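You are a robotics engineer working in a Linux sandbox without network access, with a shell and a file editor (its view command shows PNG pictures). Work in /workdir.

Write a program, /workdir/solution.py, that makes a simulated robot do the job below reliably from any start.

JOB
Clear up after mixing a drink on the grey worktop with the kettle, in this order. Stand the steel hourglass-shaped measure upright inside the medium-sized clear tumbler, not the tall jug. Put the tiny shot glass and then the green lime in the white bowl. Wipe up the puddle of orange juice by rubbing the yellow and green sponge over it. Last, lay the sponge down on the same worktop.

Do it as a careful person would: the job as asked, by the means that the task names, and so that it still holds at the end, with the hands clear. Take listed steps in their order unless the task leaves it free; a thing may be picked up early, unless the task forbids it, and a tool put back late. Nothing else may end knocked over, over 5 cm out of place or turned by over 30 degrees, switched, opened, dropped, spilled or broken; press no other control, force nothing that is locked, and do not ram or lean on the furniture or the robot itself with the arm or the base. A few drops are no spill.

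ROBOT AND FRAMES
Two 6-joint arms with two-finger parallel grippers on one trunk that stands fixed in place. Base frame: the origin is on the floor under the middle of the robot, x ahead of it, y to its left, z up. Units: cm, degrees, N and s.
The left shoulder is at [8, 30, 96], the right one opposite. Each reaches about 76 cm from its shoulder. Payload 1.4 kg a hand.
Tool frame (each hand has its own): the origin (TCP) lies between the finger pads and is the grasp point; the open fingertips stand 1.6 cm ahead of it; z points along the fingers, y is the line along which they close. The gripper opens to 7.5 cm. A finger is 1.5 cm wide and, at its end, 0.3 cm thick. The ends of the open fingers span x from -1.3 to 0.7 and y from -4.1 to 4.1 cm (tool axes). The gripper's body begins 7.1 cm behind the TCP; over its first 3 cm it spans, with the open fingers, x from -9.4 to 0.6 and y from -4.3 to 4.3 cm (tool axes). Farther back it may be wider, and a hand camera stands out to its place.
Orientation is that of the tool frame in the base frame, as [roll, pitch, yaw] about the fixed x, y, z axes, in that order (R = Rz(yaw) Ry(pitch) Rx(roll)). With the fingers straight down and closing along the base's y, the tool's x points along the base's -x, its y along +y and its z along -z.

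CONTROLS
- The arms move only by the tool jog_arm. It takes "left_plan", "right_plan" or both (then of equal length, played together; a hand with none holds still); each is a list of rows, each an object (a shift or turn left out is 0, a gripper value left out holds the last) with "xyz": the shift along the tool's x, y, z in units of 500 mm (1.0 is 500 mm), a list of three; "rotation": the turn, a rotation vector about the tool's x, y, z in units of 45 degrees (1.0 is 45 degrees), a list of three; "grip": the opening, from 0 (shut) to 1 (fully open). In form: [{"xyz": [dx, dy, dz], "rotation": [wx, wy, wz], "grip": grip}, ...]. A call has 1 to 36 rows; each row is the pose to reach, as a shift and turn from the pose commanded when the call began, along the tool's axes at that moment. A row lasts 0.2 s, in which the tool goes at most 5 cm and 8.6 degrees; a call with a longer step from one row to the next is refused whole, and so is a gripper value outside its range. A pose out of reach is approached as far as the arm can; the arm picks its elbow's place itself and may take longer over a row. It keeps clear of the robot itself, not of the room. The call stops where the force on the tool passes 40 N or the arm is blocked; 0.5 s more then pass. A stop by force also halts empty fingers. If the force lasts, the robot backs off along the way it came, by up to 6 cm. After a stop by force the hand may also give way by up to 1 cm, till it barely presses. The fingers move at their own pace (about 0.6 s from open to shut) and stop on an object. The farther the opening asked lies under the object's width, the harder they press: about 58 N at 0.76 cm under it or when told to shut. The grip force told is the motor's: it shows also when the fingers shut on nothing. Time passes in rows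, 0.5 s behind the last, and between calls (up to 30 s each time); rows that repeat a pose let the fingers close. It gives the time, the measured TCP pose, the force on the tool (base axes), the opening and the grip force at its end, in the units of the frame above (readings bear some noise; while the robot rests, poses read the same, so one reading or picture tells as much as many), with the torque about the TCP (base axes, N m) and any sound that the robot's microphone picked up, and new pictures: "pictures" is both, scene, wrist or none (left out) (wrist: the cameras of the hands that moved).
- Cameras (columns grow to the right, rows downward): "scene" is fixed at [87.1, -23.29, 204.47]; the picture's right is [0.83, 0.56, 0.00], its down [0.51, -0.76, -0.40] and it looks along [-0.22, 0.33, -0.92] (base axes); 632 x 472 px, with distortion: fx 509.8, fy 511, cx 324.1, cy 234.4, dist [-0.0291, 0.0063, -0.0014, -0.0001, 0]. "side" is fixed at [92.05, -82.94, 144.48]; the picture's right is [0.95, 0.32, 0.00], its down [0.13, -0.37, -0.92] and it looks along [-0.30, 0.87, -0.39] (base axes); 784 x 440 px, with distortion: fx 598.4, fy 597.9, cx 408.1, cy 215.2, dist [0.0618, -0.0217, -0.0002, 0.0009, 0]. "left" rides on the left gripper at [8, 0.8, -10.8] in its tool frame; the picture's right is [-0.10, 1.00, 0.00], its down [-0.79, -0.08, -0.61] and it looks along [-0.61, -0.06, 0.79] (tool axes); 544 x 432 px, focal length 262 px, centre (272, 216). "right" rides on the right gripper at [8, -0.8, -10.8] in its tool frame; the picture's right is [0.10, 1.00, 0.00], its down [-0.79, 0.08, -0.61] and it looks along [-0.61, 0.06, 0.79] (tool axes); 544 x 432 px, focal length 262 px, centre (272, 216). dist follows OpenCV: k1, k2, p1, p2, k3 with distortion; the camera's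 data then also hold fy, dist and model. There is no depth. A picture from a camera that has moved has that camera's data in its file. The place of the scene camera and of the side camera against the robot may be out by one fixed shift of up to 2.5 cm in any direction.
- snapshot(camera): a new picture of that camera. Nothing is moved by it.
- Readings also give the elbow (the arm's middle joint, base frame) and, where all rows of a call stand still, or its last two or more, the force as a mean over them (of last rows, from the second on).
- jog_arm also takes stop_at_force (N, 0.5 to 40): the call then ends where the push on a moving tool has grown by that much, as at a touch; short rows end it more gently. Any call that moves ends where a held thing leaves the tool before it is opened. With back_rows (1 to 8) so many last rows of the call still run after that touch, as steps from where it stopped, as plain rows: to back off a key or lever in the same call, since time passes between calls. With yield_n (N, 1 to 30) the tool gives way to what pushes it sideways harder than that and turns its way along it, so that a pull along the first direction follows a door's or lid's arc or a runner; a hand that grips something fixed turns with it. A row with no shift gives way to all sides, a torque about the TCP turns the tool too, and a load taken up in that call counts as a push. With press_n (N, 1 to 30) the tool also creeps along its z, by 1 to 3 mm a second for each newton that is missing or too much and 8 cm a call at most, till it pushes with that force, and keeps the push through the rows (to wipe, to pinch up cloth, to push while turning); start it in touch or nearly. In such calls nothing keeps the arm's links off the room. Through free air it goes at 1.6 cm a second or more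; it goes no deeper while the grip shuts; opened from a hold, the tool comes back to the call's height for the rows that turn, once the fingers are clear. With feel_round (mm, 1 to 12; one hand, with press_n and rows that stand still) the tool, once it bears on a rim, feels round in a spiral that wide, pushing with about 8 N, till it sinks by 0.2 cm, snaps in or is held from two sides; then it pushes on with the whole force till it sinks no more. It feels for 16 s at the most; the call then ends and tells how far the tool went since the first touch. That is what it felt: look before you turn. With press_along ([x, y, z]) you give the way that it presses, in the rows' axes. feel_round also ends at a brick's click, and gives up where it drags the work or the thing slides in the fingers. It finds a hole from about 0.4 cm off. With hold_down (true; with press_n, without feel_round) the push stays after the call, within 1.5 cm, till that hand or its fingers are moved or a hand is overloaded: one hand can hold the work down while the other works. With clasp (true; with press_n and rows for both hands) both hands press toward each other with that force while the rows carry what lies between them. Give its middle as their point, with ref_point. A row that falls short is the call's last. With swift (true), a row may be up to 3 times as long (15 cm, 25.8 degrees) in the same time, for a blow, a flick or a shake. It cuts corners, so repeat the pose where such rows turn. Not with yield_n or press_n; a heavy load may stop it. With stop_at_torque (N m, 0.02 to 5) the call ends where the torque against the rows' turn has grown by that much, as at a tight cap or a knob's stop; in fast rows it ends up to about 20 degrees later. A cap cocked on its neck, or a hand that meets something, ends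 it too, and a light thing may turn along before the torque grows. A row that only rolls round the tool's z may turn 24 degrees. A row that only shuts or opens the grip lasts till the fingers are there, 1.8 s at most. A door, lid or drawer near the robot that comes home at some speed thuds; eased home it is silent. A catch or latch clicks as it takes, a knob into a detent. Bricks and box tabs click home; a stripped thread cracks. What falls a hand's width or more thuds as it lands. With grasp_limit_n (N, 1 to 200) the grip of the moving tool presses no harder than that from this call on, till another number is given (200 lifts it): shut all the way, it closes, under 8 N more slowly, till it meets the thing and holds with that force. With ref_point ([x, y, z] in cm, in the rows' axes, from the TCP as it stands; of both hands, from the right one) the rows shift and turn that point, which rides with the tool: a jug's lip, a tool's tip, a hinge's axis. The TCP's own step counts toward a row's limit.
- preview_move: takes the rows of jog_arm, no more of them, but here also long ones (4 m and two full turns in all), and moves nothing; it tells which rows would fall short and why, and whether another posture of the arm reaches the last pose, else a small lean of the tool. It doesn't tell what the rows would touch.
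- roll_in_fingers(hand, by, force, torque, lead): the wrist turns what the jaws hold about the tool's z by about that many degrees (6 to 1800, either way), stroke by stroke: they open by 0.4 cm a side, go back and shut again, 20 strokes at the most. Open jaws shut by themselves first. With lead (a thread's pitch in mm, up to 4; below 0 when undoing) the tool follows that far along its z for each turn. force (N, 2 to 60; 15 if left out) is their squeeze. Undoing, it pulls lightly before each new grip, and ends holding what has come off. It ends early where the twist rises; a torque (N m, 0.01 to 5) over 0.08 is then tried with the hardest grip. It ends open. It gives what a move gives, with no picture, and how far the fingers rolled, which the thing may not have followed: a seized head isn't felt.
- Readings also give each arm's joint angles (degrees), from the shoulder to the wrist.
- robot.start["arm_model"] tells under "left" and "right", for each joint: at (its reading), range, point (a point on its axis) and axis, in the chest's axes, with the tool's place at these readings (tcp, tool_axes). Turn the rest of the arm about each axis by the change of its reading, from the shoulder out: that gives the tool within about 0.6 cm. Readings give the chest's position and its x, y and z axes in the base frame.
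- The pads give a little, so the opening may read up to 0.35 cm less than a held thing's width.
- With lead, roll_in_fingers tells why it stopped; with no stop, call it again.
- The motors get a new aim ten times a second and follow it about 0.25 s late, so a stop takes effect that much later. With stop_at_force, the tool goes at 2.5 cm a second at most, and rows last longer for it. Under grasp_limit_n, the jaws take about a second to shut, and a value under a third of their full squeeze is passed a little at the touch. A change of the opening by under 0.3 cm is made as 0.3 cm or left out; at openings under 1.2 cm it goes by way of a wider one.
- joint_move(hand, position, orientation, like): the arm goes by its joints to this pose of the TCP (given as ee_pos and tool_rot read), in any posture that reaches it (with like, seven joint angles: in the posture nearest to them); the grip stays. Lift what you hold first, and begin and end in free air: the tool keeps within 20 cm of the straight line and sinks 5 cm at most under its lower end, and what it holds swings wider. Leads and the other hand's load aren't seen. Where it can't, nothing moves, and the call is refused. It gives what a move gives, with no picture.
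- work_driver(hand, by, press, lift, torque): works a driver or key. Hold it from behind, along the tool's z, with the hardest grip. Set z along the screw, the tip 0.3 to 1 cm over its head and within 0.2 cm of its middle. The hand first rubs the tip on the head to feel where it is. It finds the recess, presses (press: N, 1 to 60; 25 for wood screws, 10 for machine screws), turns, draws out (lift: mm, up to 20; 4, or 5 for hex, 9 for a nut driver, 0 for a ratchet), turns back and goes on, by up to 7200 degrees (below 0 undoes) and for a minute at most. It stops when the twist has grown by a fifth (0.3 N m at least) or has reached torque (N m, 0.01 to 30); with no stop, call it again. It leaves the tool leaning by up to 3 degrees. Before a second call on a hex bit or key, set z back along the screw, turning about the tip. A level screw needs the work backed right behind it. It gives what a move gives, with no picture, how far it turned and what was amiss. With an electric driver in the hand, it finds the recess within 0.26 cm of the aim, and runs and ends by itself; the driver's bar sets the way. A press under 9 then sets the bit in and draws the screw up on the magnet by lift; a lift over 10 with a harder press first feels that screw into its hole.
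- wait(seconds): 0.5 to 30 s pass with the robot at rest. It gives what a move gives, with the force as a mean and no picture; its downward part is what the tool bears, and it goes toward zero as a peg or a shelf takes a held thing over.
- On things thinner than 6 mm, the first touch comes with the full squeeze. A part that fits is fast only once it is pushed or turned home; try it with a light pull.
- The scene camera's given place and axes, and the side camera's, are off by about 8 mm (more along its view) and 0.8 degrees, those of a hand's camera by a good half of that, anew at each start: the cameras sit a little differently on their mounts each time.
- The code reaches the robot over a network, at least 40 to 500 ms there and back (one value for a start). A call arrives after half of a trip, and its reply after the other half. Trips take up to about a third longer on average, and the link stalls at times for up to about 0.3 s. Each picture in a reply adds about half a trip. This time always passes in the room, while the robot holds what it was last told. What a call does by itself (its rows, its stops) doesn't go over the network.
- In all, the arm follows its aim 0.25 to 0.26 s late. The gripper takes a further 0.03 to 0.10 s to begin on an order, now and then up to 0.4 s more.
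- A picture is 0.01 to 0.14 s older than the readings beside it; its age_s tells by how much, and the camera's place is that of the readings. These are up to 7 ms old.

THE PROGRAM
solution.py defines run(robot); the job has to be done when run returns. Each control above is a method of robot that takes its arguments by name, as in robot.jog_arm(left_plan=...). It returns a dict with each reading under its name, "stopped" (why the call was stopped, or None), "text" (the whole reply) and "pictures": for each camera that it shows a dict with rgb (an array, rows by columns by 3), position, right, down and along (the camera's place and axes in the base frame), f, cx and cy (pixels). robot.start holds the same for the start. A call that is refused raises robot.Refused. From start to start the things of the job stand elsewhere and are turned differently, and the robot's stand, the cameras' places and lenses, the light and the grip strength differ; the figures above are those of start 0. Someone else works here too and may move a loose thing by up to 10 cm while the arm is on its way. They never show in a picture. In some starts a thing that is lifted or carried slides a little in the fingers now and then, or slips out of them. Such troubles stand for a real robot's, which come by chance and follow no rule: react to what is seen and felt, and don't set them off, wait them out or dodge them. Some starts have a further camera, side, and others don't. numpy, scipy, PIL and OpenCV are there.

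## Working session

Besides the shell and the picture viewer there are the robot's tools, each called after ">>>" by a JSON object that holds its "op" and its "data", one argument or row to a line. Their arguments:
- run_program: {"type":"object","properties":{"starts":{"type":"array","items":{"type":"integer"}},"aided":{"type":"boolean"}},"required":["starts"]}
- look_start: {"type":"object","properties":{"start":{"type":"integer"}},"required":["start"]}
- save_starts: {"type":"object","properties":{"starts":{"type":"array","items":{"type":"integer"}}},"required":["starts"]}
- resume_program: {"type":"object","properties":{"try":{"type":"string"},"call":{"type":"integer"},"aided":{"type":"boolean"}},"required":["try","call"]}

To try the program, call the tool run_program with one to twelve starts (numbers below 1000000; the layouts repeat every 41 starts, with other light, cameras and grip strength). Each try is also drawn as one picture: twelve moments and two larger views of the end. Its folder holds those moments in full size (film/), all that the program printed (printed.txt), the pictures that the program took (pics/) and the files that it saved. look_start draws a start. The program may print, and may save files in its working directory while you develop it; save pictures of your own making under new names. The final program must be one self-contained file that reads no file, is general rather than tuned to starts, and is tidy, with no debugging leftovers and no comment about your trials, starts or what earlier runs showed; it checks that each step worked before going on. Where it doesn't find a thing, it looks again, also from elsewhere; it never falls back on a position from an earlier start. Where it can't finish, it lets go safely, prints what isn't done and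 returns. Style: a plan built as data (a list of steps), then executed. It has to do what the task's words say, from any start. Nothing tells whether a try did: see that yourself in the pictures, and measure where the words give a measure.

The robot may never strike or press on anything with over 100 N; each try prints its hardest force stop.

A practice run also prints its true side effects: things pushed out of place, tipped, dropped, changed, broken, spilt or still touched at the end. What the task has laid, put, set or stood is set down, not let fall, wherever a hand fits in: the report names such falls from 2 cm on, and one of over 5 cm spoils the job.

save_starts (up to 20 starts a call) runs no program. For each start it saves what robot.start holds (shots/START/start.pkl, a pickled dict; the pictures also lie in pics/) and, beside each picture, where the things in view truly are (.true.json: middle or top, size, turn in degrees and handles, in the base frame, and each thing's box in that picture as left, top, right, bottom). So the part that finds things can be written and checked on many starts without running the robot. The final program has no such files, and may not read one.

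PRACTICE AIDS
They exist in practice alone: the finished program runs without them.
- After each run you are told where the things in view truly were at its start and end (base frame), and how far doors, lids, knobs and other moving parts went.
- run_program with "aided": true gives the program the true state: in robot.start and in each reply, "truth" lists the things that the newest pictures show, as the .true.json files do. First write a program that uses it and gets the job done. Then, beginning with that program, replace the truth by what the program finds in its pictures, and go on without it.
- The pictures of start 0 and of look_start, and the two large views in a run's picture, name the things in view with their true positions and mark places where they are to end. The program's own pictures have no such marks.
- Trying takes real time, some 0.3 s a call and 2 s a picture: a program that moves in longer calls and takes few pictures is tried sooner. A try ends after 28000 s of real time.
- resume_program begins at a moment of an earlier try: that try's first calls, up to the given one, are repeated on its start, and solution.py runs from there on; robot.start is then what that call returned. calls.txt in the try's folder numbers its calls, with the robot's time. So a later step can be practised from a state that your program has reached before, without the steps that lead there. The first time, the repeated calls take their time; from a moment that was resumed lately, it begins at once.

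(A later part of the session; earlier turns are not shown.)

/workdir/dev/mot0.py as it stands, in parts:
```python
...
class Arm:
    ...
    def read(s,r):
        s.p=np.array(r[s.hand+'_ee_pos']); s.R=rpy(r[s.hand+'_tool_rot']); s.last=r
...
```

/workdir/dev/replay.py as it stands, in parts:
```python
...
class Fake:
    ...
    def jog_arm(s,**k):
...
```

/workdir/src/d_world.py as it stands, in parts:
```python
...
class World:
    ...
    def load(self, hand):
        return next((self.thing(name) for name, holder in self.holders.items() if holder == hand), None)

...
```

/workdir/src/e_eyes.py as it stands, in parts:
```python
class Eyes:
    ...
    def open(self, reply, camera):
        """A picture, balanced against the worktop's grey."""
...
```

View /workdir/runs/020_start53/film.png

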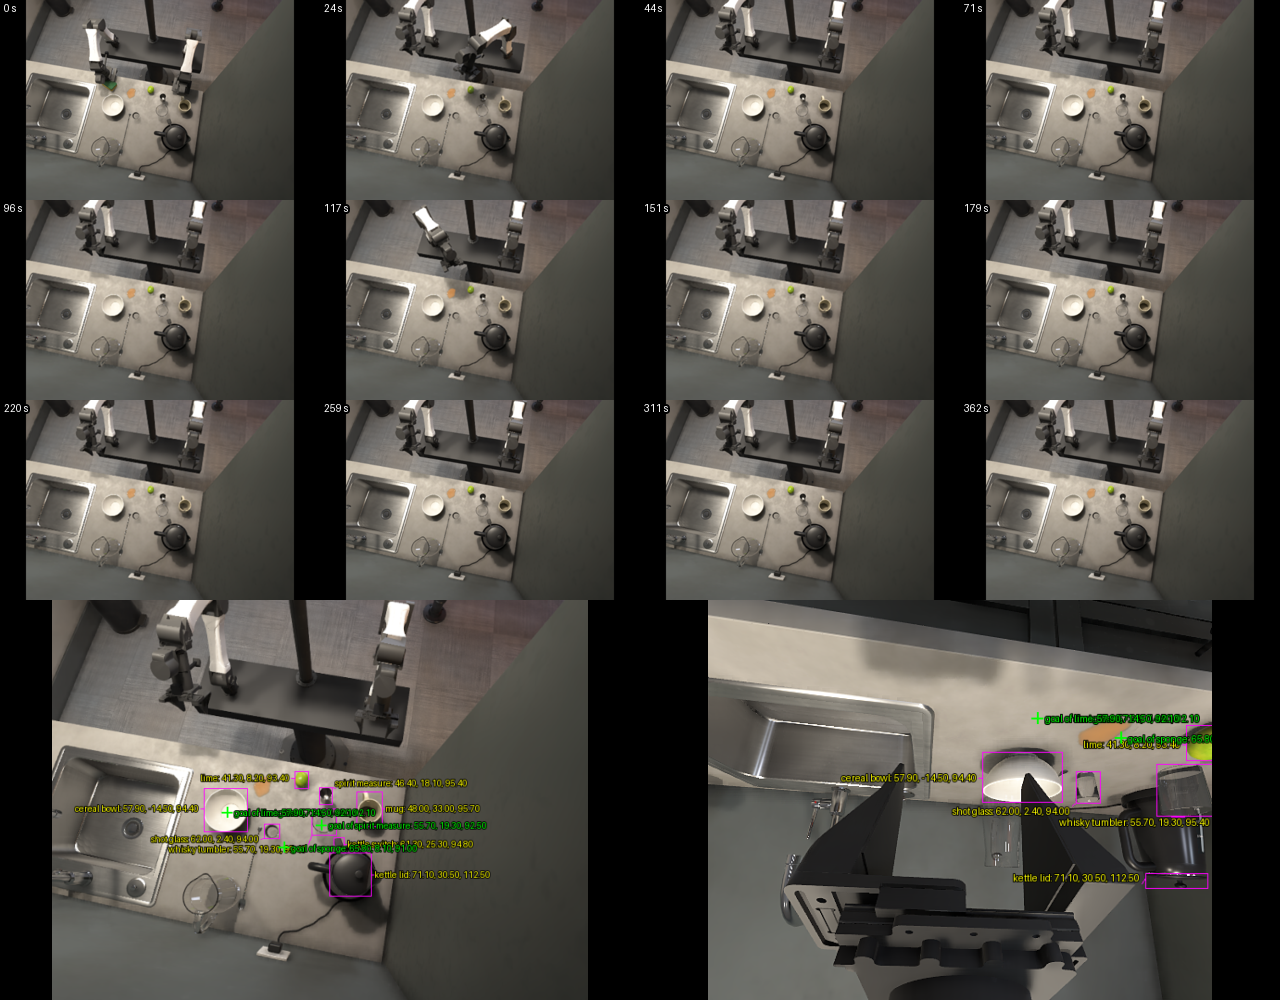

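```bash
cd /workdir; head -12 runs/020_start53/log.txt | cut -c1-260; cat dev/z_debug.py | head -120; ls shots | tr '\n' ' '; ls runs | tr '\n' ' '
```

```text
  1 t2 l to [27.2 29.8 89.6] L1 err [0.6 -0.1 -0.8] mm [-0.0 -0.1 -0.1] F [3.5 0.2 0.8] gap 7.5 
  2 t5 l to [27.2 29.8 104.0] L8 err [-1.8 -0.6 0.6] mm [-0.0 0.2 -0.0] F [-0.8 1.0 -1.3] gap 7.5 
  3 t8 l to [27.6 30.0 111.5] L48 err [-2.0 1.5 -0.1] mm [-0.1 -0.4 0.5] F [1.5 -0.2 3.1] gap 7.5 
  4 t9 r to [27.0 -24.4 89.6] L2 err [-1.0 -0.4 -1.6] mm [-0.1 0.3 0.1] F [3.1 -1.2 0.0] gap 7.5 
  5 t12 r to [26.9 -24.5 104.0] L8 err [1.9 2.1 0.8] mm [0.3 -0.9 0.2] F [0.5 0.1 -2.1] gap 7.5 
   SOUND heard: thud, thud, thud
  6 t15 r to [27.6 -30.0 111.5] L47 err [-4.4 -1.6 -0.8] mm [-0.3 0.7 -0.2] F [0.0 3.3 -1.4] gap 7.5 
  #1 scene wor77  wor>[35.9 46.9 91.0]
  #2 scene FIND ['puddle', 'lime', 'sponge', 'bowl', 'kettle', 'mug', 'tumbler', 'shot glass', 'measure'] -> pud[45.3 -5.0 91.0] lim[40.6 8.9 91.0] bow[57.4 -13.6 91.0] ket[69.8 32.2 91.0] mug[48.3 34.4 91.0] tum[54.6 20.0 91.0] sho[61.4 3.6 91.0] mea[45.5 18.
== tour left
  8 t20 l to [31.5 17.6 109.9] L29 err [1.8 -0.8 -3.0] mm [0.5 0.4 0.3] F [-2.4 2.0 -3.4] gap 7.5 
  #3 left pud74 wor79 lim71 bow84 mea74 tum58 sho5  J[1.7 0.7 -2.2 -0.2 0.1 -0.1] wor>[36.6 46.3 91.0] pud>[46.0 -5.3 91.0] lim>[41.4 8.4 91.0] bow>[58.0 -14.0 91.0] tum>[55.4 19.7 91.0] sho>[62.1 3.2 91.0] mea>[46.2 18.4 91.0]


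# ---- development harness
import os, pickle, time, traceback
_LOG = []; _LAST = {}; _N = [0]; _REC = []
def _log(*a): _LOG.append(' '.join(str(x) for x in a))
def _draw(W, v):
    im = np.ascontiguousarray(v.reply['pictures'][v.camera]['rgb'][..., ::-1]).copy()
    for n in list(W.things) + ['fingers']:
        if n in ('kettle', 'mug'): continue
        inh = n == 'fingers' or n in W.holders
        if inh and (v.camera == 'scene' or W.holders.get(n, v.camera) != v.camera): continue
        lens = W.lens(v, in_hand=inh)
        E = finger_outline(v.reply[v.camera + '_finger_gap']) if n == 'fingers' else W.thing(n).outline(lens.place)
        P = np.vstack([e[1] for e in E])
        for p in lens.project(P[lens.depth(P) > 2])[::(2 if v.camera == 'scene' else 1)]:
            cv2.circle(im, tuple(int(x) for x in np.round(p * 8)), 5, (0, 0, 255), -1, cv2.LINE_AA, 3)
    return im
def _f(x): return '[' + ' '.join(f'{v:.1f}' for v in np.ravel(x)) + ']'
_follow, _find, _arm_follow, _run = Eyes.follow, Eyes.find, Arm.follow, run
def _shot(self, view, what):
    _N[0] += 1; os.makedirs('ov', exist_ok=True)
    cv2.imwrite(f'ov/{_N[0]:03d}_{view.camera}.jpg', _draw(self.world, view))
    W = self.world
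    extra = '' if view.camera == 'scene' else ' J' + _f(W.state[W.slots[view.camera, 'joints']][3:]) + (' P' + _f(W.state[W.slots[view.camera, 'play']]) if abs(W.state[W.slots[view.camera, 'play']]).max() > .45 else '')
    if W.load(view.camera): extra += ' held ' + _f(W.load(view.camera).foot) + _f(W.load(view.camera).axes[:, 2] * 57.3)
    for n in W.things:
        if n in W.holders or n in ('kettle', 'mug'): _LAST.pop(n, None); continue
        f = W.thing(n).foot
        if n not in _LAST or np.linalg.norm(f - _LAST[n]) > 0.5:
            if n in _LAST or 'FIND' not in what: extra += f' {n[:3]}>' + _f(f)
            _LAST[n] = f
    _log(f'  #{_N[0]} {view.camera}', what, extra)
def _follow2(self, view, *a, **k):
    s = _follow(self, view, *a, **k); _shot(self, view, ' '.join(f'{n[:3]}{v * 100:.0f}' for n, v in s.items())); return s
def _find2(self, view, names, *a, **k):
    s = _find(self, view, names, *a, **k)
    if names: _shot(self, view, f'FIND {list(names)} -> ' + ' '.join(n[:3] + _f(self.world.thing(n).foot) for n in s))
    return s
def _arm_follow2(self, poses, *a, **k):
    s = _arm_follow(self, poses, *a, **k); p, R = self.pose; r = self.job.reply
    _log(f"{len(_REC):3d} t{r['time']:.0f} {self.hand[0]} to", _f(poses[-1][0]), f'L{np.degrees(np.arccos(-R[2, 2])):.0f} err', _f((p - poses[-1][0]) * 10), 'mm', _f(turn_of(R @ poses[-1][1].T)), 'F', _f(r[self.hand + '_force']), 'gap', self.gap, s or '')
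    return s
Eyes.follow, Eyes.find, Arm.follow = _follow2, _find2, _arm_follow2
def _wrap(name):
    f = getattr(Job, name)
    def g(self, *a, **k):
        _log('==', name, *[x if isinstance(x, str) else '' for x in a]); return f(self, *a, **k)
    setattr(Job, name, g)
for _n in ('take', 'set_down', 'wipe', 'survey', 'stopover', 'recover', 'make_way', 'tour', 'give_up'):
    if hasattr(Job, _n): _wrap(_n)
_tinit = Trouble.__init__
def _tinit2(self, *a): _log('!! TROUBLE', *a); _tinit(self, *a)
Trouble.__init__ = _tinit2
_juice = Eyes.juice
def _juice2(self, view, cells, *a, **k):
    seen, wet = _juice(self, view, cells, *a, **k); _shot(self, view, f'JUICE seen {seen.mean():.2f} wet {wet.sum()}'); return seen, wet
Eyes.juice = _juice2
class _Spy:
    def __init__(s, robot): s.robot, s.start, s.Refused = robot, robot.start, robot.Refused
    def __getattr__(s, n):
        def call(**k):
            r = getattr(s.robot, n)(**k); _REC.append((n, k, r))
            plan = k.get('left_plan') or k.get('right_plan') or [{}]
            if 'xyz' not in plan[0]: _log(f'{len(_REC):3d} grip', k.get('grasp_limit_n', ''), plan[0], 'gaps', r['left_finger_gap'], r['right_finger_gap'], r['left_grasp_force'], r['right_grasp_force'], r['stopped'] or '')
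            for line in r.get('text', '').split('\n'):
                if 'sound' in line.lower() or 'heard' in line.lower(): _log('   SOUND', line[:150])
            return r
        return call
def run(robot):
    cv2.setNumThreads(1)
    try: _run(_Spy(robot))
    except Exception: _log(traceback.format_exc()); print('CRASH', traceback.format_exc()[-300:])
    finally:
        _log('cpu', time.process_time())
        open('log.txt', 'w').write('\n'.join(_LOG) + '\n')
        for _, _, r in _REC:
            for p in (r.get('pictures') or {}).values(): p['rgb'] = cv2.imencode('.png', p['rgb'])[1]
        pickle.dump((robot.start, _REC), open('rec.pkl', 'wb'))
_SNAP = []
_follow3 = Eyes.follow
def _follow4(self, view, watched=(), *a, **k):
    W = self.world
    _SNAP.append(dict(n=_N[0] + 1, time=view.reply['time'], camera=view.camera, watched=tuple(watched), state=W.state.copy(), spread=W.spread.copy(), slots=dict(W.slots),
                      things={n: dict(t.__dict__) for n, t in W.things.items()}, holders=dict(W.holders)))
    s = _follow3(self, view, watched, *a, **k); _SNAP[-1]['scores'] = s
    return s
Eyes.follow = _follow4
_run5 = run
def run(robot):
    try: _run5(robot)
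    finally: pickle.dump(_SNAP, open('snap.pkl', 'wb'))
0 1 10 11 12 13 14 15 16 17 18 19 2 20 22 23 24 25 26 27 28 29 3 30 31 32 33 34 35 36 37 38 39 4 5 6 7 8 9 003_start2 004_start25 004_start3 004_start7 005_start12 006_start12 007_start1 007_start12 007_start2 007_start3 008_start12 009_start12 010_start12 011_start12 011_start3 011_start4 012_start3 013_start12 013_start2 014_start0 014_start1 014_start10 014_start16 014_start3 014_start34 014_start4 014_start5 014_start6 014_start7 014_start8 014_start9 015_start11 015_start13 015_start14 015_start17 015_start22 015_start23 015_start30 015_start46 015_start47 015_start48 015_start50 015_start57 016_start17 016_start20 016_start32 017_start17 017_start32 017_start35 018_start14 018_start15 018_start17 018_start18 018_start19 018_start20 018_start23 018_start24 018_start26 018_start27 018_start30 018_start50 019_start28 019_start29 019_start31 019_start33 019_start36 019_start37 019_start38 019_start39 019_start73 019_start76 019_start87 019_start91 020_start128 020_start132 020_start42 020_start43 020_start44 020_start45 020_start49 020_start51 020_start53 020_start88 020_start89 020_start98 
```

```bash
cd /workdir; python3 - <<'E'
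import pickle, numpy as np, cv2
start, rec = pickle.load(open('runs/020_start53/rec.pkl','rb'))
print(start['text'][:900])
for i in range(7):
    n,k,r = rec[i]
    print(i+1, r['time'], r['right_ee_pos'], r['right_tool_rot'], r['right_force'], r.get('right_elbow'))
ims=[]
for c in start['pictures']:
    im=np.asarray(start['pictures'][c]['rgb'])[...,::-1]
    print(c, im.shape)
    ims.append(cv2.resize(im,(int(im.shape[1]*480/im.shape[0]),480)))
ims=[ims[list(start['pictures']).index(c)] for c in start['pictures'] if c!='left']
cv2.imwrite('v/m.png', np.hstack(ims))
E
```

```text
time: 0.0
left_ee_pos: [30.66, 29.77, 89.56]
left_tool_rot: [-179.6, 0.3, 179.5]
left_force: [0.1, -1.0, -0.2]
left_moment: [0.01, -0.01, 0.0]
left_finger_gap: 7.5
left_grasp_force: 0.1
left_joint angles: [0.2, 7.0, 0.0, 116.7, 56.0, 89.6, -0.2]
left_elbow: [11.19, 30.0, 122.2]
right_ee_pos: [30.47, -24.42, 89.48]
right_tool_rot: [179.5, 2.0, 179.3]
right_force: [0.3, -0.7, 3.3]
right_moment: [0.2, -0.13, -0.04]
right_finger_gap: 7.5
right_grasp_force: 0.1
right_joint angles: [10.8, 6.1, 0.0, 117.6, 54.3, 89.9, 11.5]
right_elbow: [10.7, -29.09, 122.29]
chest position: [-0.0, -0.02, 95.99]
chest axes: [[1.0, 0.0, 0.0], [0.0, 1.0, 0.0], [0.0, 0.0, 1.0]]
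1 1.9 [30.47, -24.44, 89.53] [179.4, 2.0, 179.2] [0.1, 0.3, 1.0] [10.7, -29.09, 122.29]
2 5.2 [30.48, -24.45, 89.57] [179.4, 2.0, 179.2] [0.8, 0.0, 2.1] [10.7, -29.09, 122.29]
3 7.5 [30.48, -24.45, 89.58] [179.4, 2.0, 179.2] [-0.2, 0.2, 2.0] [10.7, -29.09, 122.29]
4 9.4 [26.88, -24.49, 89.42] [179.5, 1.7, 179.3] [3.1, -1.2, 0.0] [7.48, -29.71, 122.39]
5 12.4 [27.07, -24.28, 104.08] [178.1, 7.5, 179.4] [0.5, 0.1, -2.1] [4.4, -30.28, 122.2]
6 14.9 [27.2, -30.18, 111.38] [-179.6, 47.3, -179.9] [0.0, 3.3, -1.4] [-8.32, -29.9, 116.7]
7 15.8 [27.2, -30.19, 111.37] [-179.6, 47.3, -179.9] [-0.1, 1.9, 1.5] [-8.32, -29.9, 116.7]
scene (472, 632, 3)
right (432, 544, 3)
left (432, 544, 3)
side (440, 784, 3)
```

View /workdir/v/m.png

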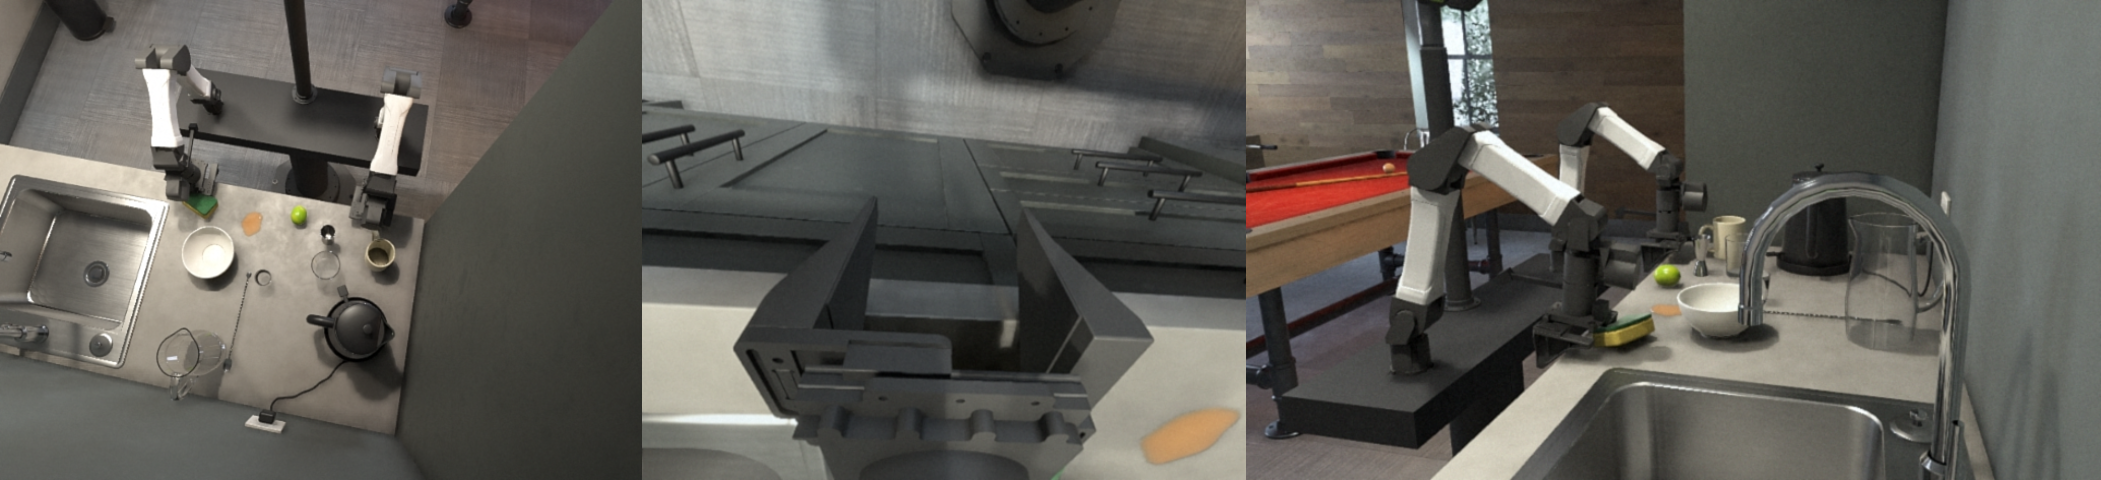

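```bash
cd /workdir; python3 - <<'E'
import pickle, numpy as np, cv2, json, glob
for s in sorted(int(x.split('/')[1]) for x in glob.glob('shots/*')):
    st = pickle.load(open(f'shots/{s}/start.pkl','rb'))
    tj = glob.glob(f'shots/{s}/pics/*scene*.true.json') or glob.glob(f'shots/{s}/*scene*.true.json')
    t = json.load(open(tj[0]))
    items = t if isinstance(t, list) else t.get('things', t)
    out=[]
    for it in items:
        m = it.get('middle') or it.get('top')
        for h in ('left','right'):
            p=np.array(st[h+'_ee_pos'])
            if m and abs(m[1]-p[1])<12 and m[0]-p[0]<17: out.append(f"{it['name']} {m} turn {it.get('turn')} {h} {p} F{st[h+'_force']}")
    if out: print(s, *out, sep='\n   ')
start, rec = pickle.load(open('runs/020_start53/rec.pkl','rb'))
a=np.asarray(start['pictures']['side']['rgb'])[220:370,220:420,::-1]
b=np.asarray(start['pictures']['scene']['rgb'])[130:250,130:290,::-1]
cv2.imwrite('v/m.png', np.hstack([cv2.resize(x,(800,600),interpolation=cv2.INTER_CUBIC) for x in (a,b)]))
E
```

```text
(no output)
```

View /workdir/v/m.png

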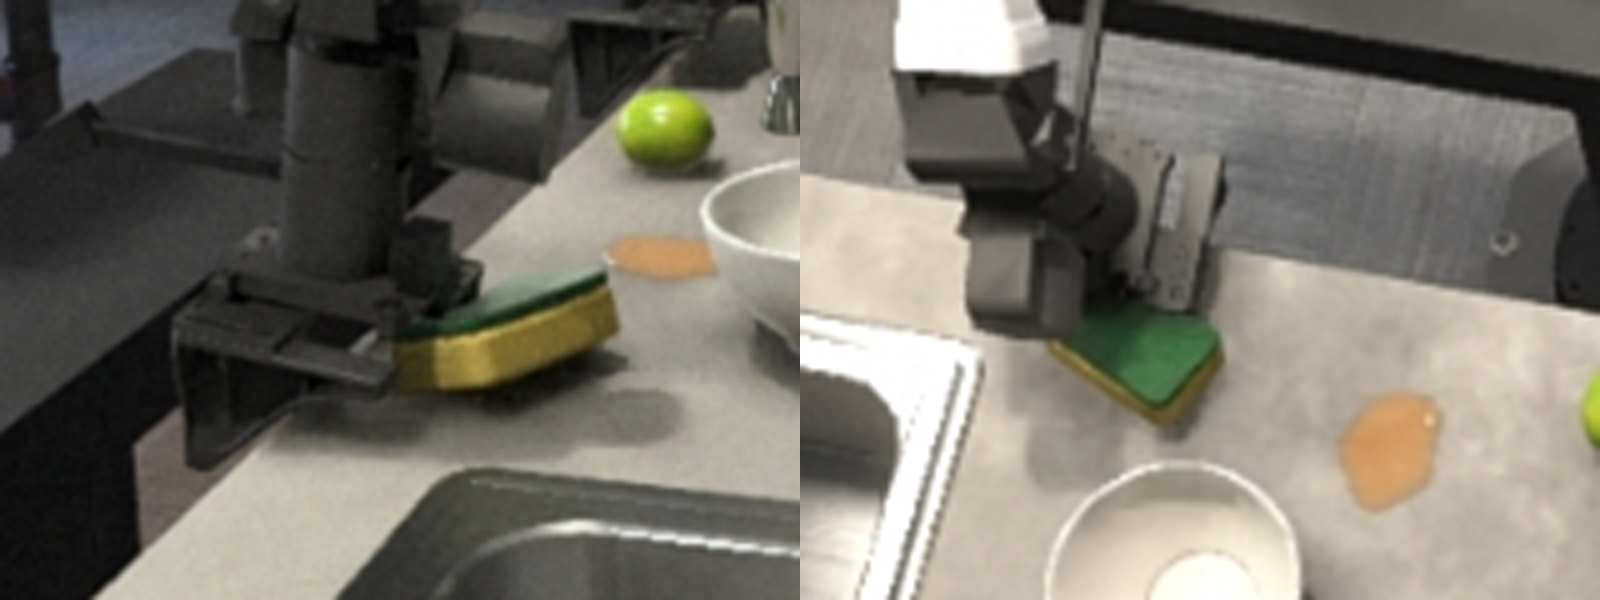

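```bash
cd /workdir; ls shots/17 shots/17/* | head -20; python3 - <<'E'
import json,glob
f=glob.glob('shots/17/**/*scene*.true.json', recursive=True) + glob.glob('pics/*17*true*')
print(f)
print(open(f[0]).read()[:900])
E
cat dev/t_first.py
```

```text
shots/17/start.pkl

shots/17:
pics
start.pkl

shots/17/pics:
000_left.json
000_left.png
000_left.true.json
000_right.json
000_right.png
000_right.true.json
000_scene.json
000_scene.png
000_scene.true.json
000_side.json
000_side.png
000_side.true.json
['shots/17/pics/000_scene.true.json']
{"time_s": 0.0, "things": [{"name": "spirit measure", "centre": [53.5, -0.3, 95.4], "size": [4.4, 4.2, 8.8], "yaw": 2.0, "tilt": 0, "foot_top_z": [91.0, 99.8], "box": [338, 283, 359, 304]}, {"name": "tumbler", "top": [62.8, 4.6, 92.5], "size": [5.0, 5.0], "yaw": 137.0}, {"name": "shot glass", "centre": [54.5, -7.2, 94.0], "size": [4.8, 4.6, 6.0], "yaw": -5.0, "tilt": 0, "foot_top_z": [91.0, 97.0], "box": [363, 264, 385, 286]}, {"name": "cereal bowl", "centre": [59.0, -20.0, 94.4], "size": [15.0, 14.8, 6.8], "yaw": 0.0, "tilt": 0, "foot_top_z": [91.0, 97.8], "box": [380, 195, 447, 262]}, {"name": "lime", "centre": [45.1, -0.5, 93.4], "corners": [[45.0, 2.2, 92.9], [42.5, -1.4, 93.1], [45.0, -3.2, 93.0], [47.7, 0.4, 93.6]], "top_z": 95.7, "box": [353, 316, 380, 339]}, {"name": "sponge", "centre": [42.3, -31.1, 92.6], "corners": [[41.0, -25.8, 91.3], [37.0, -30.3, 93.9], [43.6, -36.3, 92.7]
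from t_plan import *
for i in starts():
    J=world_from_truth(i); W=J.world; r=start(i); out=[]
    for h in HANDS:
        p,a=tool_pose(r,h); b=hand_balls(GAP); pts=p+b[:,:3]@a.T
        d=sorted((float((t.distance(pts)-b[:,3]).min()),t.name) for t in W.standing() if t.name!='puddle')
        out.append(f"{h[0]} {p.round(0)} "+' '.join(f'{n[:3]} {v:.1f}' for v,n in d if v<4))
    print(i,' | '.join(out))
```

```bash
cd /workdir/dev; export MALLOC_TRIM_THRESHOLD_=2000000000 MALLOC_MMAP_THRESHOLD_=2000000000; python3 t_first.py 2>&1 | awk 'length>62' ; cd ..; for r in 015_start17 016_start17 016_start20 016_start32 017_start17 017_start32 017_start35 018_start17 018_start20; do echo "== $r"; head -7 runs/$r/log.txt | cut -c1-130; cat runs/$r/printed.txt | head -3; done
```

```text
2 l [30. 25. 88.] wor -0.3 mug 3.9 | r [ 30. -38.  89.] wor 0.2 spo 1.2
5 l [30. 56. 88.] wor -2.2 | r [ 40. -30.  88.] wor 0.3 spo 0.9
6 l [30. 25. 88.] wor 0.2 mea 3.6 mug 3.9 | r [ 29. -38.  88.] wor -0.0
7 l [29. 38. 88.] wor 0.1 mug 3.1 | r [ 30. -24.  88.] wor 0.2 spo 3.4
9 l [40. 30. 88.] wor -0.1 lim 3.9 | r [ 40. -30.  88.] wor 0.1
10 l [29. 38. 88.] wor 1.3 | r [ 29. -38.  88.] wor -0.1 spo 2.8
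11 l [29. 38. 88.] wor 0.4 mug 2.9 lim 3.5 | r [ 30. -25.  88.] wor -0.2
12 l [31. 30. 90.] wor 1.0 mug 1.3 | r [ 30. -24.  90.] wor 1.0 spo 1.1
13 l [30. 25. 89.] wor -0.1 mug 2.2 | r [ 30. -25.  88.] wor 0.1 spo 1.6
14 l [29. 38. 88.] wor 0.8 mug 3.5 | r [ 30. -24.  88.] wor -0.2
15 l [30. 25. 88.] wor -0.2 mug 3.5 | r [ 29. -38.  88.] wor 0.8 spo 1.6
16 l [29. 57. 89.] wor -1.6 | r [ 40. -30.  88.] wor 0.8 spo 3.0
17 l [30. 24. 88.] wor 0.2 mug 2.2 | r [ 29. -38.  88.] wor 0.2 spo 0.7
18 l [40. 30. 89.] wor 0.2 mug 2.7 | r [ 40. -30.  88.] wor -0.1
19 l [29. 38. 88.] wor 0.9 mug 3.9 | r [ 29. -38.  88.] wor 0.2
20 l [30. 25. 89.] mea 0.1 wor 0.8 mug 3.8 | r [ 29. -38.  88.] wor 0.6 spo 2.5
22 l [29. 38. 88.] wor 0.8 mea 3.5 mug 3.7 | r [ 30. -24.  88.] wor 0.2 spo 0.8
23 l [30. 24. 88.] wor -0.2 mug 3.0 | r [ 30. -24.  88.] wor -0.3 spo 1.4
24 l [30. 25. 88.] wor -0.2 lim 0.8 mea 3.9 | r [ 30. -24.  88.] wor 0.5
25 l [29. 38. 88.] wor 0.6 mug 3.6 | r [ 30. -25.  88.] wor -0.2 spo 1.1
27 l [30. 25. 88.] wor 0.2 mug 3.9 | r [ 30. -38.  88.] wor 0.6
28 l [29. 38. 88.] wor -0.1 mug 3.0 | r [ 29. -38.  88.] wor 0.7
29 l [29. 38. 88.] wor 0.8 mug 3.7 | r [ 30. -25.  88.] wor -0.2 spo 3.0
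30 l [30. 30. 89.] wor 2.2 | r [ 31. -30.  88.] wor 1.3 spo 3.8
31 l [23. 50. 89.] wor -0.1 | r [ 30. -24.  88.] wor -0.1 spo 1.1
32 l [30. 24. 88.] wor 0.1 mug 3.0 | r [ 30. -24.  89.] wor -0.1 spo 0.3
33 l [29. 38. 89.] wor 1.1 mug 4.0 | r [ 30. -25.  88.] wor 0.3 spo 2.3
35 l [30. 25. 88.] wor -0.2 mug 3.3 mea 3.3 lim 3.5 | r [ 30. -24.  88.] wor -0.0 spo 0.7
36 l [29. 38. 88.] wor -0.2 mug 2.7 | r [ 29. -38.  88.] wor 1.1
38 l [30. 24. 89.] wor 0.0 lim 1.9 | r [ 30. -24.  89.] wor -0.1 spo 1.9
39 l [29. 38. 88.] wor 0.1 mug 3.1 | r [ 30. -24.  88.] wor 0.4
== 015_start17
  1 t4 l to [29.6 24.5 104.0] L7 err [-0.7 0.3 0.8] mm [0.1 0.0 0.2] F [-0.1 1.3 -0.8] gap 7.49 
  2 t6 l to [27.6 30.0 111.5] L48 err [-0.9 -0.1 1.1] mm [-0.1 -0.4 0.1] F [-0.7 -1.6 2.1] gap 7.49 
  3 t10 r to [29.1 -37.8 104.0] L7 err [-0.7 0.3 0.3] mm [0.1 0.1 0.1] F [-0.1 1.0 -3.1] gap 7.49 
   SOUND heard: thud
  4 t13 r to [27.6 -30.0 111.5] L48 err [-1.4 0.1 2.1] mm [-0.0 -0.4 -0.1] F [0.2 -2.0 2.0] gap 7.49 
  #1 scene wor77  wor>[34.4 41.8 91.0]
  #2 scene FIND ['puddle', 'lime', 'sponge', 'bowl', 'kettle', 'mug', 'tumbler', 'shot glass', 'measure'] -> pud[43.5 -10.1 91.0] 
stand the measure in the tumbler: the tumbler is not where it was
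stand the measure in the tumbler: the tumbler is not where it was
stand the measure in the tumbler: the tumbler is not where it was
== 016_start17
 []
== 016_start20
 []
== 016_start32
 []
== 017_start17
 []
== 017_start32
 []
== 017_start35
 []
== 018_start17
  1 t2 l to [26.1 24.5 88.5] L1 err [0.4 0.4 -0.5] mm [-0.1 -0.3 -0.1] F [3.2 0.8 1.7] gap 7.49 
  2 t6 l to [26.2 24.5 104.0] L7 err [-1.2 -0.0 0.9] mm [-0.1 0.0 0.1] F [-1.1 0.3 -2.2] gap 7.49 
  3 t8 l to [27.6 30.0 111.5] L48 err [-0.6 1.4 0.5] mm [0.4 -0.3 0.3] F [0.5 -2.1 0.4] gap 7.49 
  4 t10 r to [25.6 -37.8 88.3] L0 err [0.1 0.0 -0.6] mm [-0.1 -0.1 -0.1] F [4.7 -1.6 0.4] gap 7.49 
  5 t14 r to [25.6 -37.8 104.0] L8 err [-1.1 0.1 1.6] mm [-0.1 -0.0 -0.0] F [-0.9 0.8 -3.0] gap 7.49 
  6 t17 r to [27.6 -30.0 111.5] L48 err [-0.9 1.9 0.7] mm [0.5 -0.3 0.6] F [0.2 0.0 2.5] gap 7.49 
  #1 scene wor77  wor>[34.4 41.7 91.0]
== 018_start20
  1 t2 l to [26.4 24.6 88.6] L0 err [0.8 -0.6 -0.5] mm [0.0 -0.1 0.0] F [3.2 0.8 -0.2] gap 7.5 
  2 t6 l to [26.5 24.6 104.0] L8 err [-2.0 0.3 1.1] mm [0.0 -0.2 -0.0] F [1.9 0.8 -0.7] gap 7.5 
  3 t8 l to [27.6 30.0 111.5] L48 err [-0.2 0.6 -0.2] mm [0.0 -0.1 0.1] F [1.4 -1.4 2.6] gap 7.5 
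  4 t10 r to [25.4 -37.7 88.5] L0 err [1.2 -1.0 -0.6] mm [0.0 -0.3 -0.2] F [2.4 -0.4 -0.1] gap 7.5 
  5 t14 r to [25.6 -37.8 104.0] L7 err [-1.7 0.5 1.6] mm [0.0 0.1 0.3] F [0.7 0.9 -1.0] gap 7.5 
  6 t17 r to [27.6 -30.0 111.5] L48 err [-1.4 0.9 -0.2] mm [0.3 0.1 0.6] F [0.5 -1.1 1.8] gap 7.5 
  #1 scene wor81  wor>[35.8 46.1 91.0]head: cannot open 'runs/016_start17/log.txt' for reading: No such file or directory
head: cannot open 'runs/016_start20/log.txt' for reading: No such file or directory
head: cannot open 'runs/016_start32/log.txt' for reading: No such file or directory
head: cannot open 'runs/017_start17/log.txt' for reading: No such file or directory
head: cannot open 'runs/017_start32/log.txt' for reading: No such file or directory
head: cannot open 'runs/017_start35/log.txt' for reading: No such file or directory
```

```bash
cd /workdir; python3 - <<'E'
import pickle, numpy as np, cv2
ims=[]
for s in (12,17,20,32,35):
    st = pickle.load(open(f'shots/{s}/start.pkl','rb'))
    print(s, st['right_ee_pos'], st['right_tool_rot'], st['right_force'], st['right_moment'], list(st['pictures']))
    row=[]
    for c in ('scene','side'):
        if c not in st['pictures']: row.append(np.zeros((300,300,3),np.uint8)); continue
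        p=st['pictures'][c]; A=np.array([p['right'],p['down'],p['along']]); q=A@(np.array(st['right_ee_pos'])+[6,0,3]-p['position'])
        u,v=(q[:2]/q[2]*p['f']+[p['cx'],p['cy']])
        w=60 if c=='scene' else 80
        im=cv2.getRectSubPix(np.ascontiguousarray(np.asarray(p['rgb'])[...,::-1]),(2*w,2*w),(float(u),float(v)))
        row.append(cv2.resize(im,(300,300),interpolation=cv2.INTER_CUBIC))
    ims.append(np.vstack(row))
cv2.imwrite('v/m.png', np.hstack(ims))
E
```

```text
12 [30.45, -24.33, 89.53] [179.5, 1.9, 179.4] [-0.8, -0.4, 2.6] [0.17, -0.15, -0.02] ['scene', 'right', 'left', 'side']
17 [29.13, -37.84, 88.33] [-179.9, -0.2, 179.2] [0.3, -0.7, -0.6] [0.01, 0.01, 0.0] ['scene', 'right', 'left', 'side']
20 [28.92, -37.73, 88.5] [-179.8, -0.6, -179.6] [0.5, -0.5, -0.2] [0.0, 0.0, 0.01] ['scene', 'right', 'left', 'side']
32 [30.13, -24.33, 88.55] [179.5, 0.6, -180.0] [-0.5, 0.3, -0.1] [0.03, 0.0, 0.02] ['scene', 'right', 'left', 'side']
35 [29.61, -24.46, 88.44] [179.7, -0.7, -179.9] [-0.7, -1.0, 0.9] [-0.01, -0.01, 0.0] ['scene', 'right', 'left', 'side']
```

View /workdir/v/m.png

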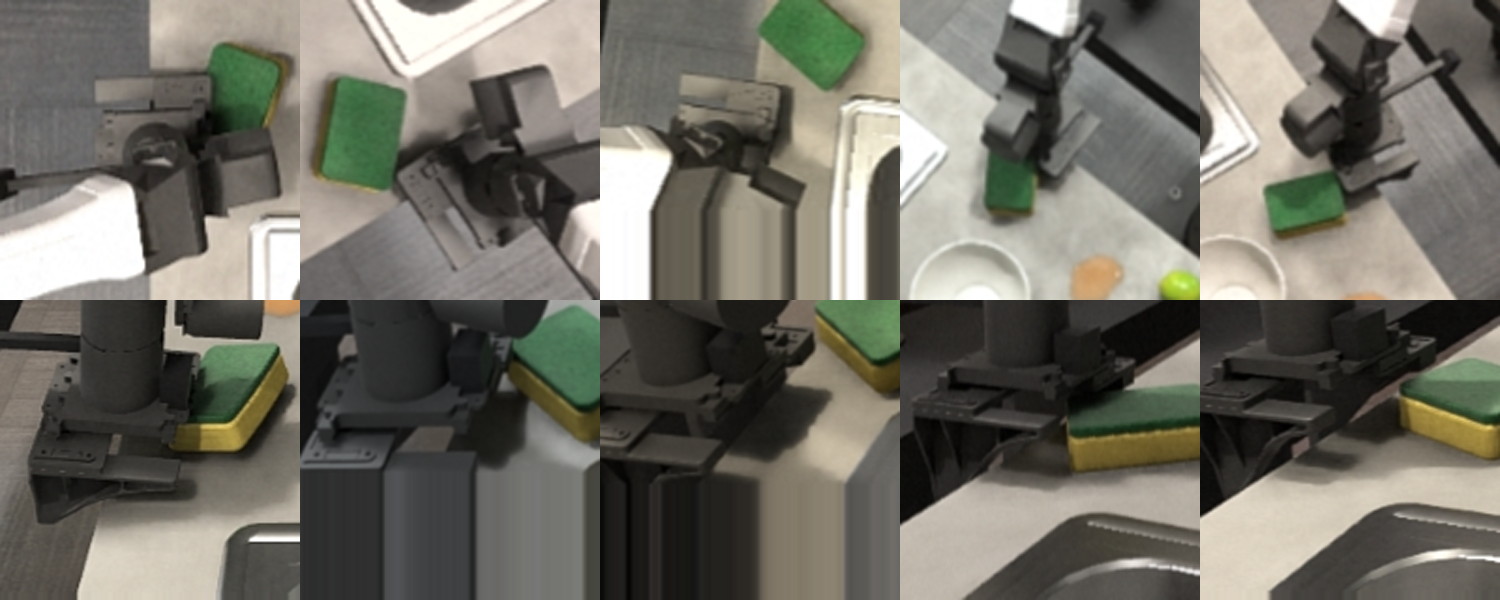

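```bash
cd /workdir; head -9 runs/013_start12/log.txt | cut -c1-330; ls runs/017_start17 runs/016_start17; cat runs/017_start17/solution.py | tail -40; python3 - <<'E'
import json
for t in json.load(open('shots/12/pics/000_scene.true.json'))['things']:
    if t['name']=='sponge': print(t)
E
```

```text
  1 t3 l to [30.7 30.0 104.0] L8 err [1.9 -1.2 -0.0] mm [-0.1 0.0 0.0] F [0.3 -0.7 -1.9] gap 7.51 
  2 t6 l to [27.6 30.0 111.5] L48 err [-2.1 -0.2 -0.9] mm [-0.1 -0.2 -0.1] F [0.9 -0.3 2.1] gap 7.51 
  3 t9 r to [30.5 -24.4 104.0] L8 err [5.2 -0.8 -1.0] mm [0.2 -0.8 -0.2] F [-1.0 -1.7 -3.6] gap 7.48 
  4 t12 r to [27.6 -30.0 111.5] L47 err [-5.2 2.2 -3.0] mm [0.1 0.7 0.4] F [0.0 1.8 1.8] gap 7.48 
  #1 scene wor85  wor>[36.3 46.0 91.0]
  #2 scene FIND ['puddle', 'lime', 'sponge', 'bowl', 'kettle', 'mug', 'tumbler', 'shot glass', 'measure'] -> pud[45.8 -5.4 91.0] lim[41.2 8.5 91.0] spo[43.2 -21.5 91.0] bow[57.7 -14.1 91.0] ket[70.7 31.1 91.0] mug[49.2 33.7 91.0] tum[55.3 19.5 91.0] sho[61.6 2.9 91.0] mea[46.2 18.4 91.0] 
== tour left
  6 t18 l to [31.0 16.6 109.9] L30 err [2.3 1.9 -0.7] mm [0.1 0.3 0.3] F [-1.9 1.9 -2.8] gap 7.51 
  #3 left pud75 wor79 lim71 spo63 bow83 mea77 tum64 sho55  J[1.4 0.6 -2.8 0.0 0.1 -0.3] wor>[36.4 45.4 91.0]
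runs/016_start17:
calls.txt
film
film.png
pics
printed.txt
solution.py

runs/017_start17:
calls.txt
film
film.png
pics
printed.txt
solution.py
def run(robot):
    def rows(a, b, n): return [{"xyz": [(x + (y - x) * k / n) / 50 for x, y in zip(a, b)]} for k in range(1, n + 1)]
    plan = rows([0, 0, 0], [3.5, 0, 0], 5) + rows([3.5, 0, 0], [3.5, 0, -15], 10)
    r = robot.jog_arm(left_plan=plan, right_plan=plan)
    print(r["text"][-300:] if r["stopped"] else "", [l for l in r["text"].split("\n") if "heard" in l])
    r = robot.wait(seconds=1)
{'name': 'sponge', 'centre': [42.8, -21.7, 93.2], 'corners': [[41.1, -16.6, 93.5], [38.2, -24.6, 93.8], [44.2, -27.1, 93.1], [47.3, -18.5, 92.6]], 'top_z': 95.7, 'box': [293, 338, 325, 375]}
```

```bash
cd /workdir; cp solution.py /tmp/solution_020.py; rm -rf /tmp/src_020; cp -r src /tmp/src_020; cat > solution.py <<'E'
def run(robot):
    def go(d, n):
        plan = [{"xyz": [x * k / n / 50 for x in d]} for k in range(1, n + 1)]
        r = robot.jog_arm(left_plan=plan, right_plan=plan, pictures="scene")
        print(r["right_ee_pos"], r["right_moment"], r["stopped"] or "", [l for l in r["text"].split("\n") if "heard" in l])
        try:
            robot.snapshot(camera="side")
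        except robot.Refused:
            pass
    go([0, 0, -2], 4)
    go([3.5, 0, 0], 5)
    go([0, 0, -13], 9)
    robot.wait(seconds=1)
E
```

```text
(no output)
```

>>> {"op": "run_program", "data": {
  "starts": [53,17,32]
}}

```text
start 53: the program ran to its end; ended at 8 s after 7 calls; force stops 0; side effects: sponge was laid on the spill, not wiped over it; picture: runs/021_start53/film.png
truly, at the start (base frame, cm): spirit measure middle [46.4, 18.1, 95.4], turned -50.0 degrees; tumbler top [55.7, 19.3, 92.5], turned -94.0 degrees; shot glass middle [62.0, 2.4, 94.0], turned -82.0 degrees; cereal bowl middle [57.9, -14.5, 94.4], turned 79.0 degrees; lime middle [41.3, 8.2, 93.4]; sponge middle [42.7, -22.4, 93.2]; left wet bar worktop top [65.8, 8.1, 91.0], turned -90.0 degrees; mug middle [48.0, 33.0, 95.7], turned -160.0 degrees; whisky tumbler middle [55.7, 19.3, 95.4], turned -94.0 degrees; kettle switch middle [61.3, 25.3, 94.8], turned to 0.0 degrees (shut 0.0, open 14.0); top wet bar drawer middle [59.5, 13.8, 78.7], slid to 0.0 (shut 0.0, open 47.5); kettle base middle [71.0, 30.8, 92.1], turned -90.0 degrees; kettle middle [71.0, 27.7, 102.4], turned -90.0 degrees; second wet bar drawer middle [59.5, 13.8, 64.1], slid to 0.0 (shut 0.0, open 47.5)
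truly, at the end (base frame, cm): spirit measure middle [46.4, 18.1, 95.4], turned -50.0 degrees; tumbler top [55.7, 19.3, 92.5], turned -94.0 degrees; shot glass middle [62.0, 2.4, 94.0], turned -82.0 degrees; cereal bowl middle [57.9, -14.5, 94.4], turned 79.0 degrees; lime middle [41.3, 8.2, 93.4]; sponge middle [43.1, -22.9, 92.6]; left wet bar worktop top [65.8, 8.1, 91.0], turned -90.0 degrees; mug middle [48.0, 33.0, 95.7], turned -160.0 degrees; whisky tumbler middle [55.7, 19.3, 95.4], turned -94.0 degrees; kettle switch middle [61.3, 25.3, 94.8], turned to 0.0 degrees (shut 0.0, open 14.0); top wet bar drawer middle [59.5, 13.8, 78.7], slid to 0.0 (shut 0.0, open 47.5); kettle middle [71.0, 27.7, 102.4], turned -90.0 degrees
truly, parts that move: kettle switch turns from 0 (shut) to 14 (open) degrees: 0 at the start, 0 to 0 on the way, 0 at the end; top wet bar drawer slides from 0 (shut) to 475 (open) mm: 0 at the start, 0 to 0 on the way, 0 at the end; second wet bar drawer slides from 0 (shut) to 475 (open) mm: 0 at the start, 0 to 0 on the way, 0 at the end
[30.16, -24.51, 91.2] [0.0, -0.06, 0.03]  []
[26.96, -24.53, 91.24] [0.0, 0.07, 0.01]  []
[28.34, -24.02, 103.8] [0.12, -0.61, 0.01]  []

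start 17: the program ran to its end; ended at 8 s after 7 calls; force stops 0; side effects: sponge was laid on the spill, not wiped over it; picture: runs/021_start17/film.png
truly, at the start (base frame, cm): spirit measure middle [53.5, -0.3, 95.4], turned 2.0 degrees; tumbler top [62.8, 4.6, 92.5], turned 137.0 degrees; shot glass middle [54.5, -7.2, 94.0], turned -5.0 degrees; cereal bowl middle [59.0, -20.0, 94.4], turned 0.0 degrees; lime middle [45.1, -0.5, 93.4]; sponge middle [42.3, -31.1, 92.6]; left wet bar worktop top [65.8, 3.1, 91.0], turned -90.0 degrees; mug middle [48.0, 28.0, 95.7], turned -160.0 degrees; kettle switch middle [61.3, 20.3, 94.8], turned to 0.0 degrees (shut 0.0, open 14.0); top wet bar drawer middle [59.5, 8.8, 78.7], slid to 0.0 (shut 0.0, open 47.5); whisky tumbler middle [62.8, 4.6, 95.4], turned 137.0 degrees; second wet bar drawer middle [59.5, 8.8, 64.1], slid to 0.0 (shut 0.0, open 47.5); kettle base middle [71.0, 25.8, 92.1], turned -90.0 degrees; kettle middle [71.0, 22.7, 102.4], turned -90.0 degrees
truly, at the end (base frame, cm): spirit measure middle [53.5, -0.3, 95.4], turned 2.0 degrees; tumbler top [62.8, 4.6, 92.5], turned 137.0 degrees; shot glass middle [54.5, -7.2, 94.0], turned -5.0 degrees; cereal bowl middle [59.0, -20.0, 94.4], turned 0.0 degrees; lime middle [45.1, -0.5, 93.4]; sponge middle [42.3, -31.1, 92.6]; left wet bar worktop top [65.8, 3.1, 91.0], turned -90.0 degrees; mug middle [48.0, 28.0, 95.7], turned -160.0 degrees; kettle switch middle [61.3, 20.3, 94.8], turned to 0.0 degrees (shut 0.0, open 14.0); whisky tumbler middle [62.8, 4.6, 95.4], turned 137.0 degrees; top wet bar drawer middle [59.5, 8.8, 78.7], slid to 0.0 (shut 0.0, open 47.5)
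truly, parts that move: kettle switch turns from 0 (shut) to 14 (open) degrees: 0 at the start, 0 to 0 on the way, 0 at the end; top wet bar drawer slides from 0 (shut) to 475 (open) mm: 0 at the start, 0 to 0 on the way, 0 at the end; second wet bar drawer slides from 0 (shut) to 475 (open) mm: 0 at the start, 0 to 0 on the way, 0 at the end
[28.92, -37.77, 89.93] [-0.06, 0.01, -0.01]  []
[25.81, -37.74, 90.27] [0.0, 0.03, -0.03]  []
[25.63, -37.67, 103.22] [-0.01, -0.01, 0.01]  []

start 32: the program ran to its end; ended at 11 s after 7 calls; force stops 0; side effects: sponge was laid on the spill, not wiped over it; picture: runs/021_start32/film.png
truly, at the start (base frame, cm): spirit measure middle [54.5, 14.9, 95.4], turned -23.0 degrees; tumbler top [70.3, 9.4, 92.5], turned 138.0 degrees; shot glass middle [56.2, 3.9, 94.0], turned 118.0 degrees; cereal bowl middle [59.0, -15.0, 94.4], turned 0.0 degrees; lime middle [40.3, 4.3, 93.4]; sponge middle [42.4, -23.0, 92.6]; left wet bar worktop top [65.8, 8.1, 91.0], turned -90.0 degrees; mug middle [48.0, 33.0, 95.7], turned -160.0 degrees; kettle switch middle [61.3, 25.3, 94.8], turned to 0.0 degrees (shut 0.0, open 14.0); top wet bar drawer middle [59.5, 13.8, 78.7], slid to 0.0 (shut 0.0, open 47.5); second wet bar drawer middle [59.5, 13.8, 64.1], slid to 0.0 (shut 0.0, open 47.5); kettle base middle [71.0, 30.8, 92.1], turned -90.0 degrees; kettle middle [71.0, 27.7, 102.4], turned -90.0 degrees; whisky tumbler middle [70.3, 9.4, 95.4], turned 138.0 degrees
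truly, at the end (base frame, cm): spirit measure middle [54.5, 14.9, 95.4], turned -23.0 degrees; tumbler top [70.3, 9.4, 92.5], turned 138.0 degrees; shot glass middle [56.2, 3.9, 94.0], turned 118.0 degrees; cereal bowl middle [59.0, -15.0, 94.4], turned 0.0 degrees; lime middle [40.3, 4.3, 93.4]; sponge middle [42.4, -23.0, 92.6]; left wet bar worktop top [65.8, 8.1, 91.0], turned -90.0 degrees; mug middle [48.0, 33.0, 95.7], turned -160.0 degrees; kettle switch middle [61.3, 25.3, 94.8], turned to 0.0 degrees (shut 0.0, open 14.0); top wet bar drawer middle [59.5, 13.8, 78.7], slid to 0.0 (shut 0.0, open 47.5); kettle middle [71.0, 27.7, 102.4], turned -90.0 degrees
truly, parts that move: kettle switch turns from 0 (shut) to 14 (open) degrees: 0 at the start, 0 to 0 on the way, 0 at the end; top wet bar drawer slides from 0 (shut) to 475 (open) mm: 0 at the start, 0 to 0 on the way, 0 at the end; second wet bar drawer slides from 0 (shut) to 475 (open) mm: 0 at the start, 0 to 0 on the way, 0 at the end
[29.9, -24.39, 90.12] [-0.02, -0.02, 0.03]  []
[26.87, -24.38, 90.57] [-0.01, -0.02, 0.09]  []
[26.38, -24.53, 103.52] [0.01, -0.06, 0.01]  []
```

```bash
cd /workdir; cp /tmp/solution_020.py solution.py; grep "#[2-7] " runs/020_start49/log.txt | cut -c1-420; python3 - <<'E'
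import cv2, numpy as np
a=cv2.imread('runs/020_start49/ov/002_scene.jpg'); b=cv2.imread('runs/020_start49/ov/003_left.jpg'); c=cv2.imread('runs/020_start49/ov/007_scene.jpg')
cv2.imwrite('v/m.png', np.hstack([cv2.resize(x,(int(x.shape[1]*560/x.shape[0]),560)) for x in (a,b)]))
E
```

```text
  #2 scene FIND ['puddle', 'lime', 'sponge', 'bowl', 'kettle', 'mug', 'tumbler', 'shot glass', 'measure'] -> pud[49.9 -10.7 91.0] lim[41.1 -4.1 91.0] spo[49.5 -20.2 91.0] bow[63.9 -19.8 91.0] ket[74.9 26.7 91.0] mug[53.2 29.6 91.0] tum[69.3 0.5 91.0] sho[58.1 7.7 91.0] mea[75.6 38.1 91.0]  wor>[40.8 41.3 91.0]
  #3 left pud40 wor72 lim64 spo47 bow81 mea-4 tum46 sho45  J[4.2 0.1 -0.8 -0.3 -0.1 0.0] wor>[41.8 41.3 91.0] pud>[50.9 -10.5 91.0] lim>[42.2 -4.0 91.0] spo>[50.4 -20.1 91.0] bow>[64.7 -19.7 91.0] tum>[70.3 0.6 91.0] sho>[59.1 7.9 91.0] mea>[76.6 38.1 91.0]
  #4 left pud73 wor78 lim70 spo66 bow76 tum54 sho60  J[4.2 -0.1 -1.0 -0.3 -0.1 -0.0]
  #5 right pud73 wor71 lim74 spo65 bow59 tum71 sho58  J[1.5 0.2 2.3 -0.1 -0.0 -0.0]
  #6 right pud69 wor76 lim70 spo67 bow77 tum58 sho63  J[1.5 0.1 2.1 -0.1 0.0 -0.0]
  #7 scene pud73 wor84 lim76 spo74 bow82 mea82 tum87 sho80  mea>[78.0 36.1 91.0]
```

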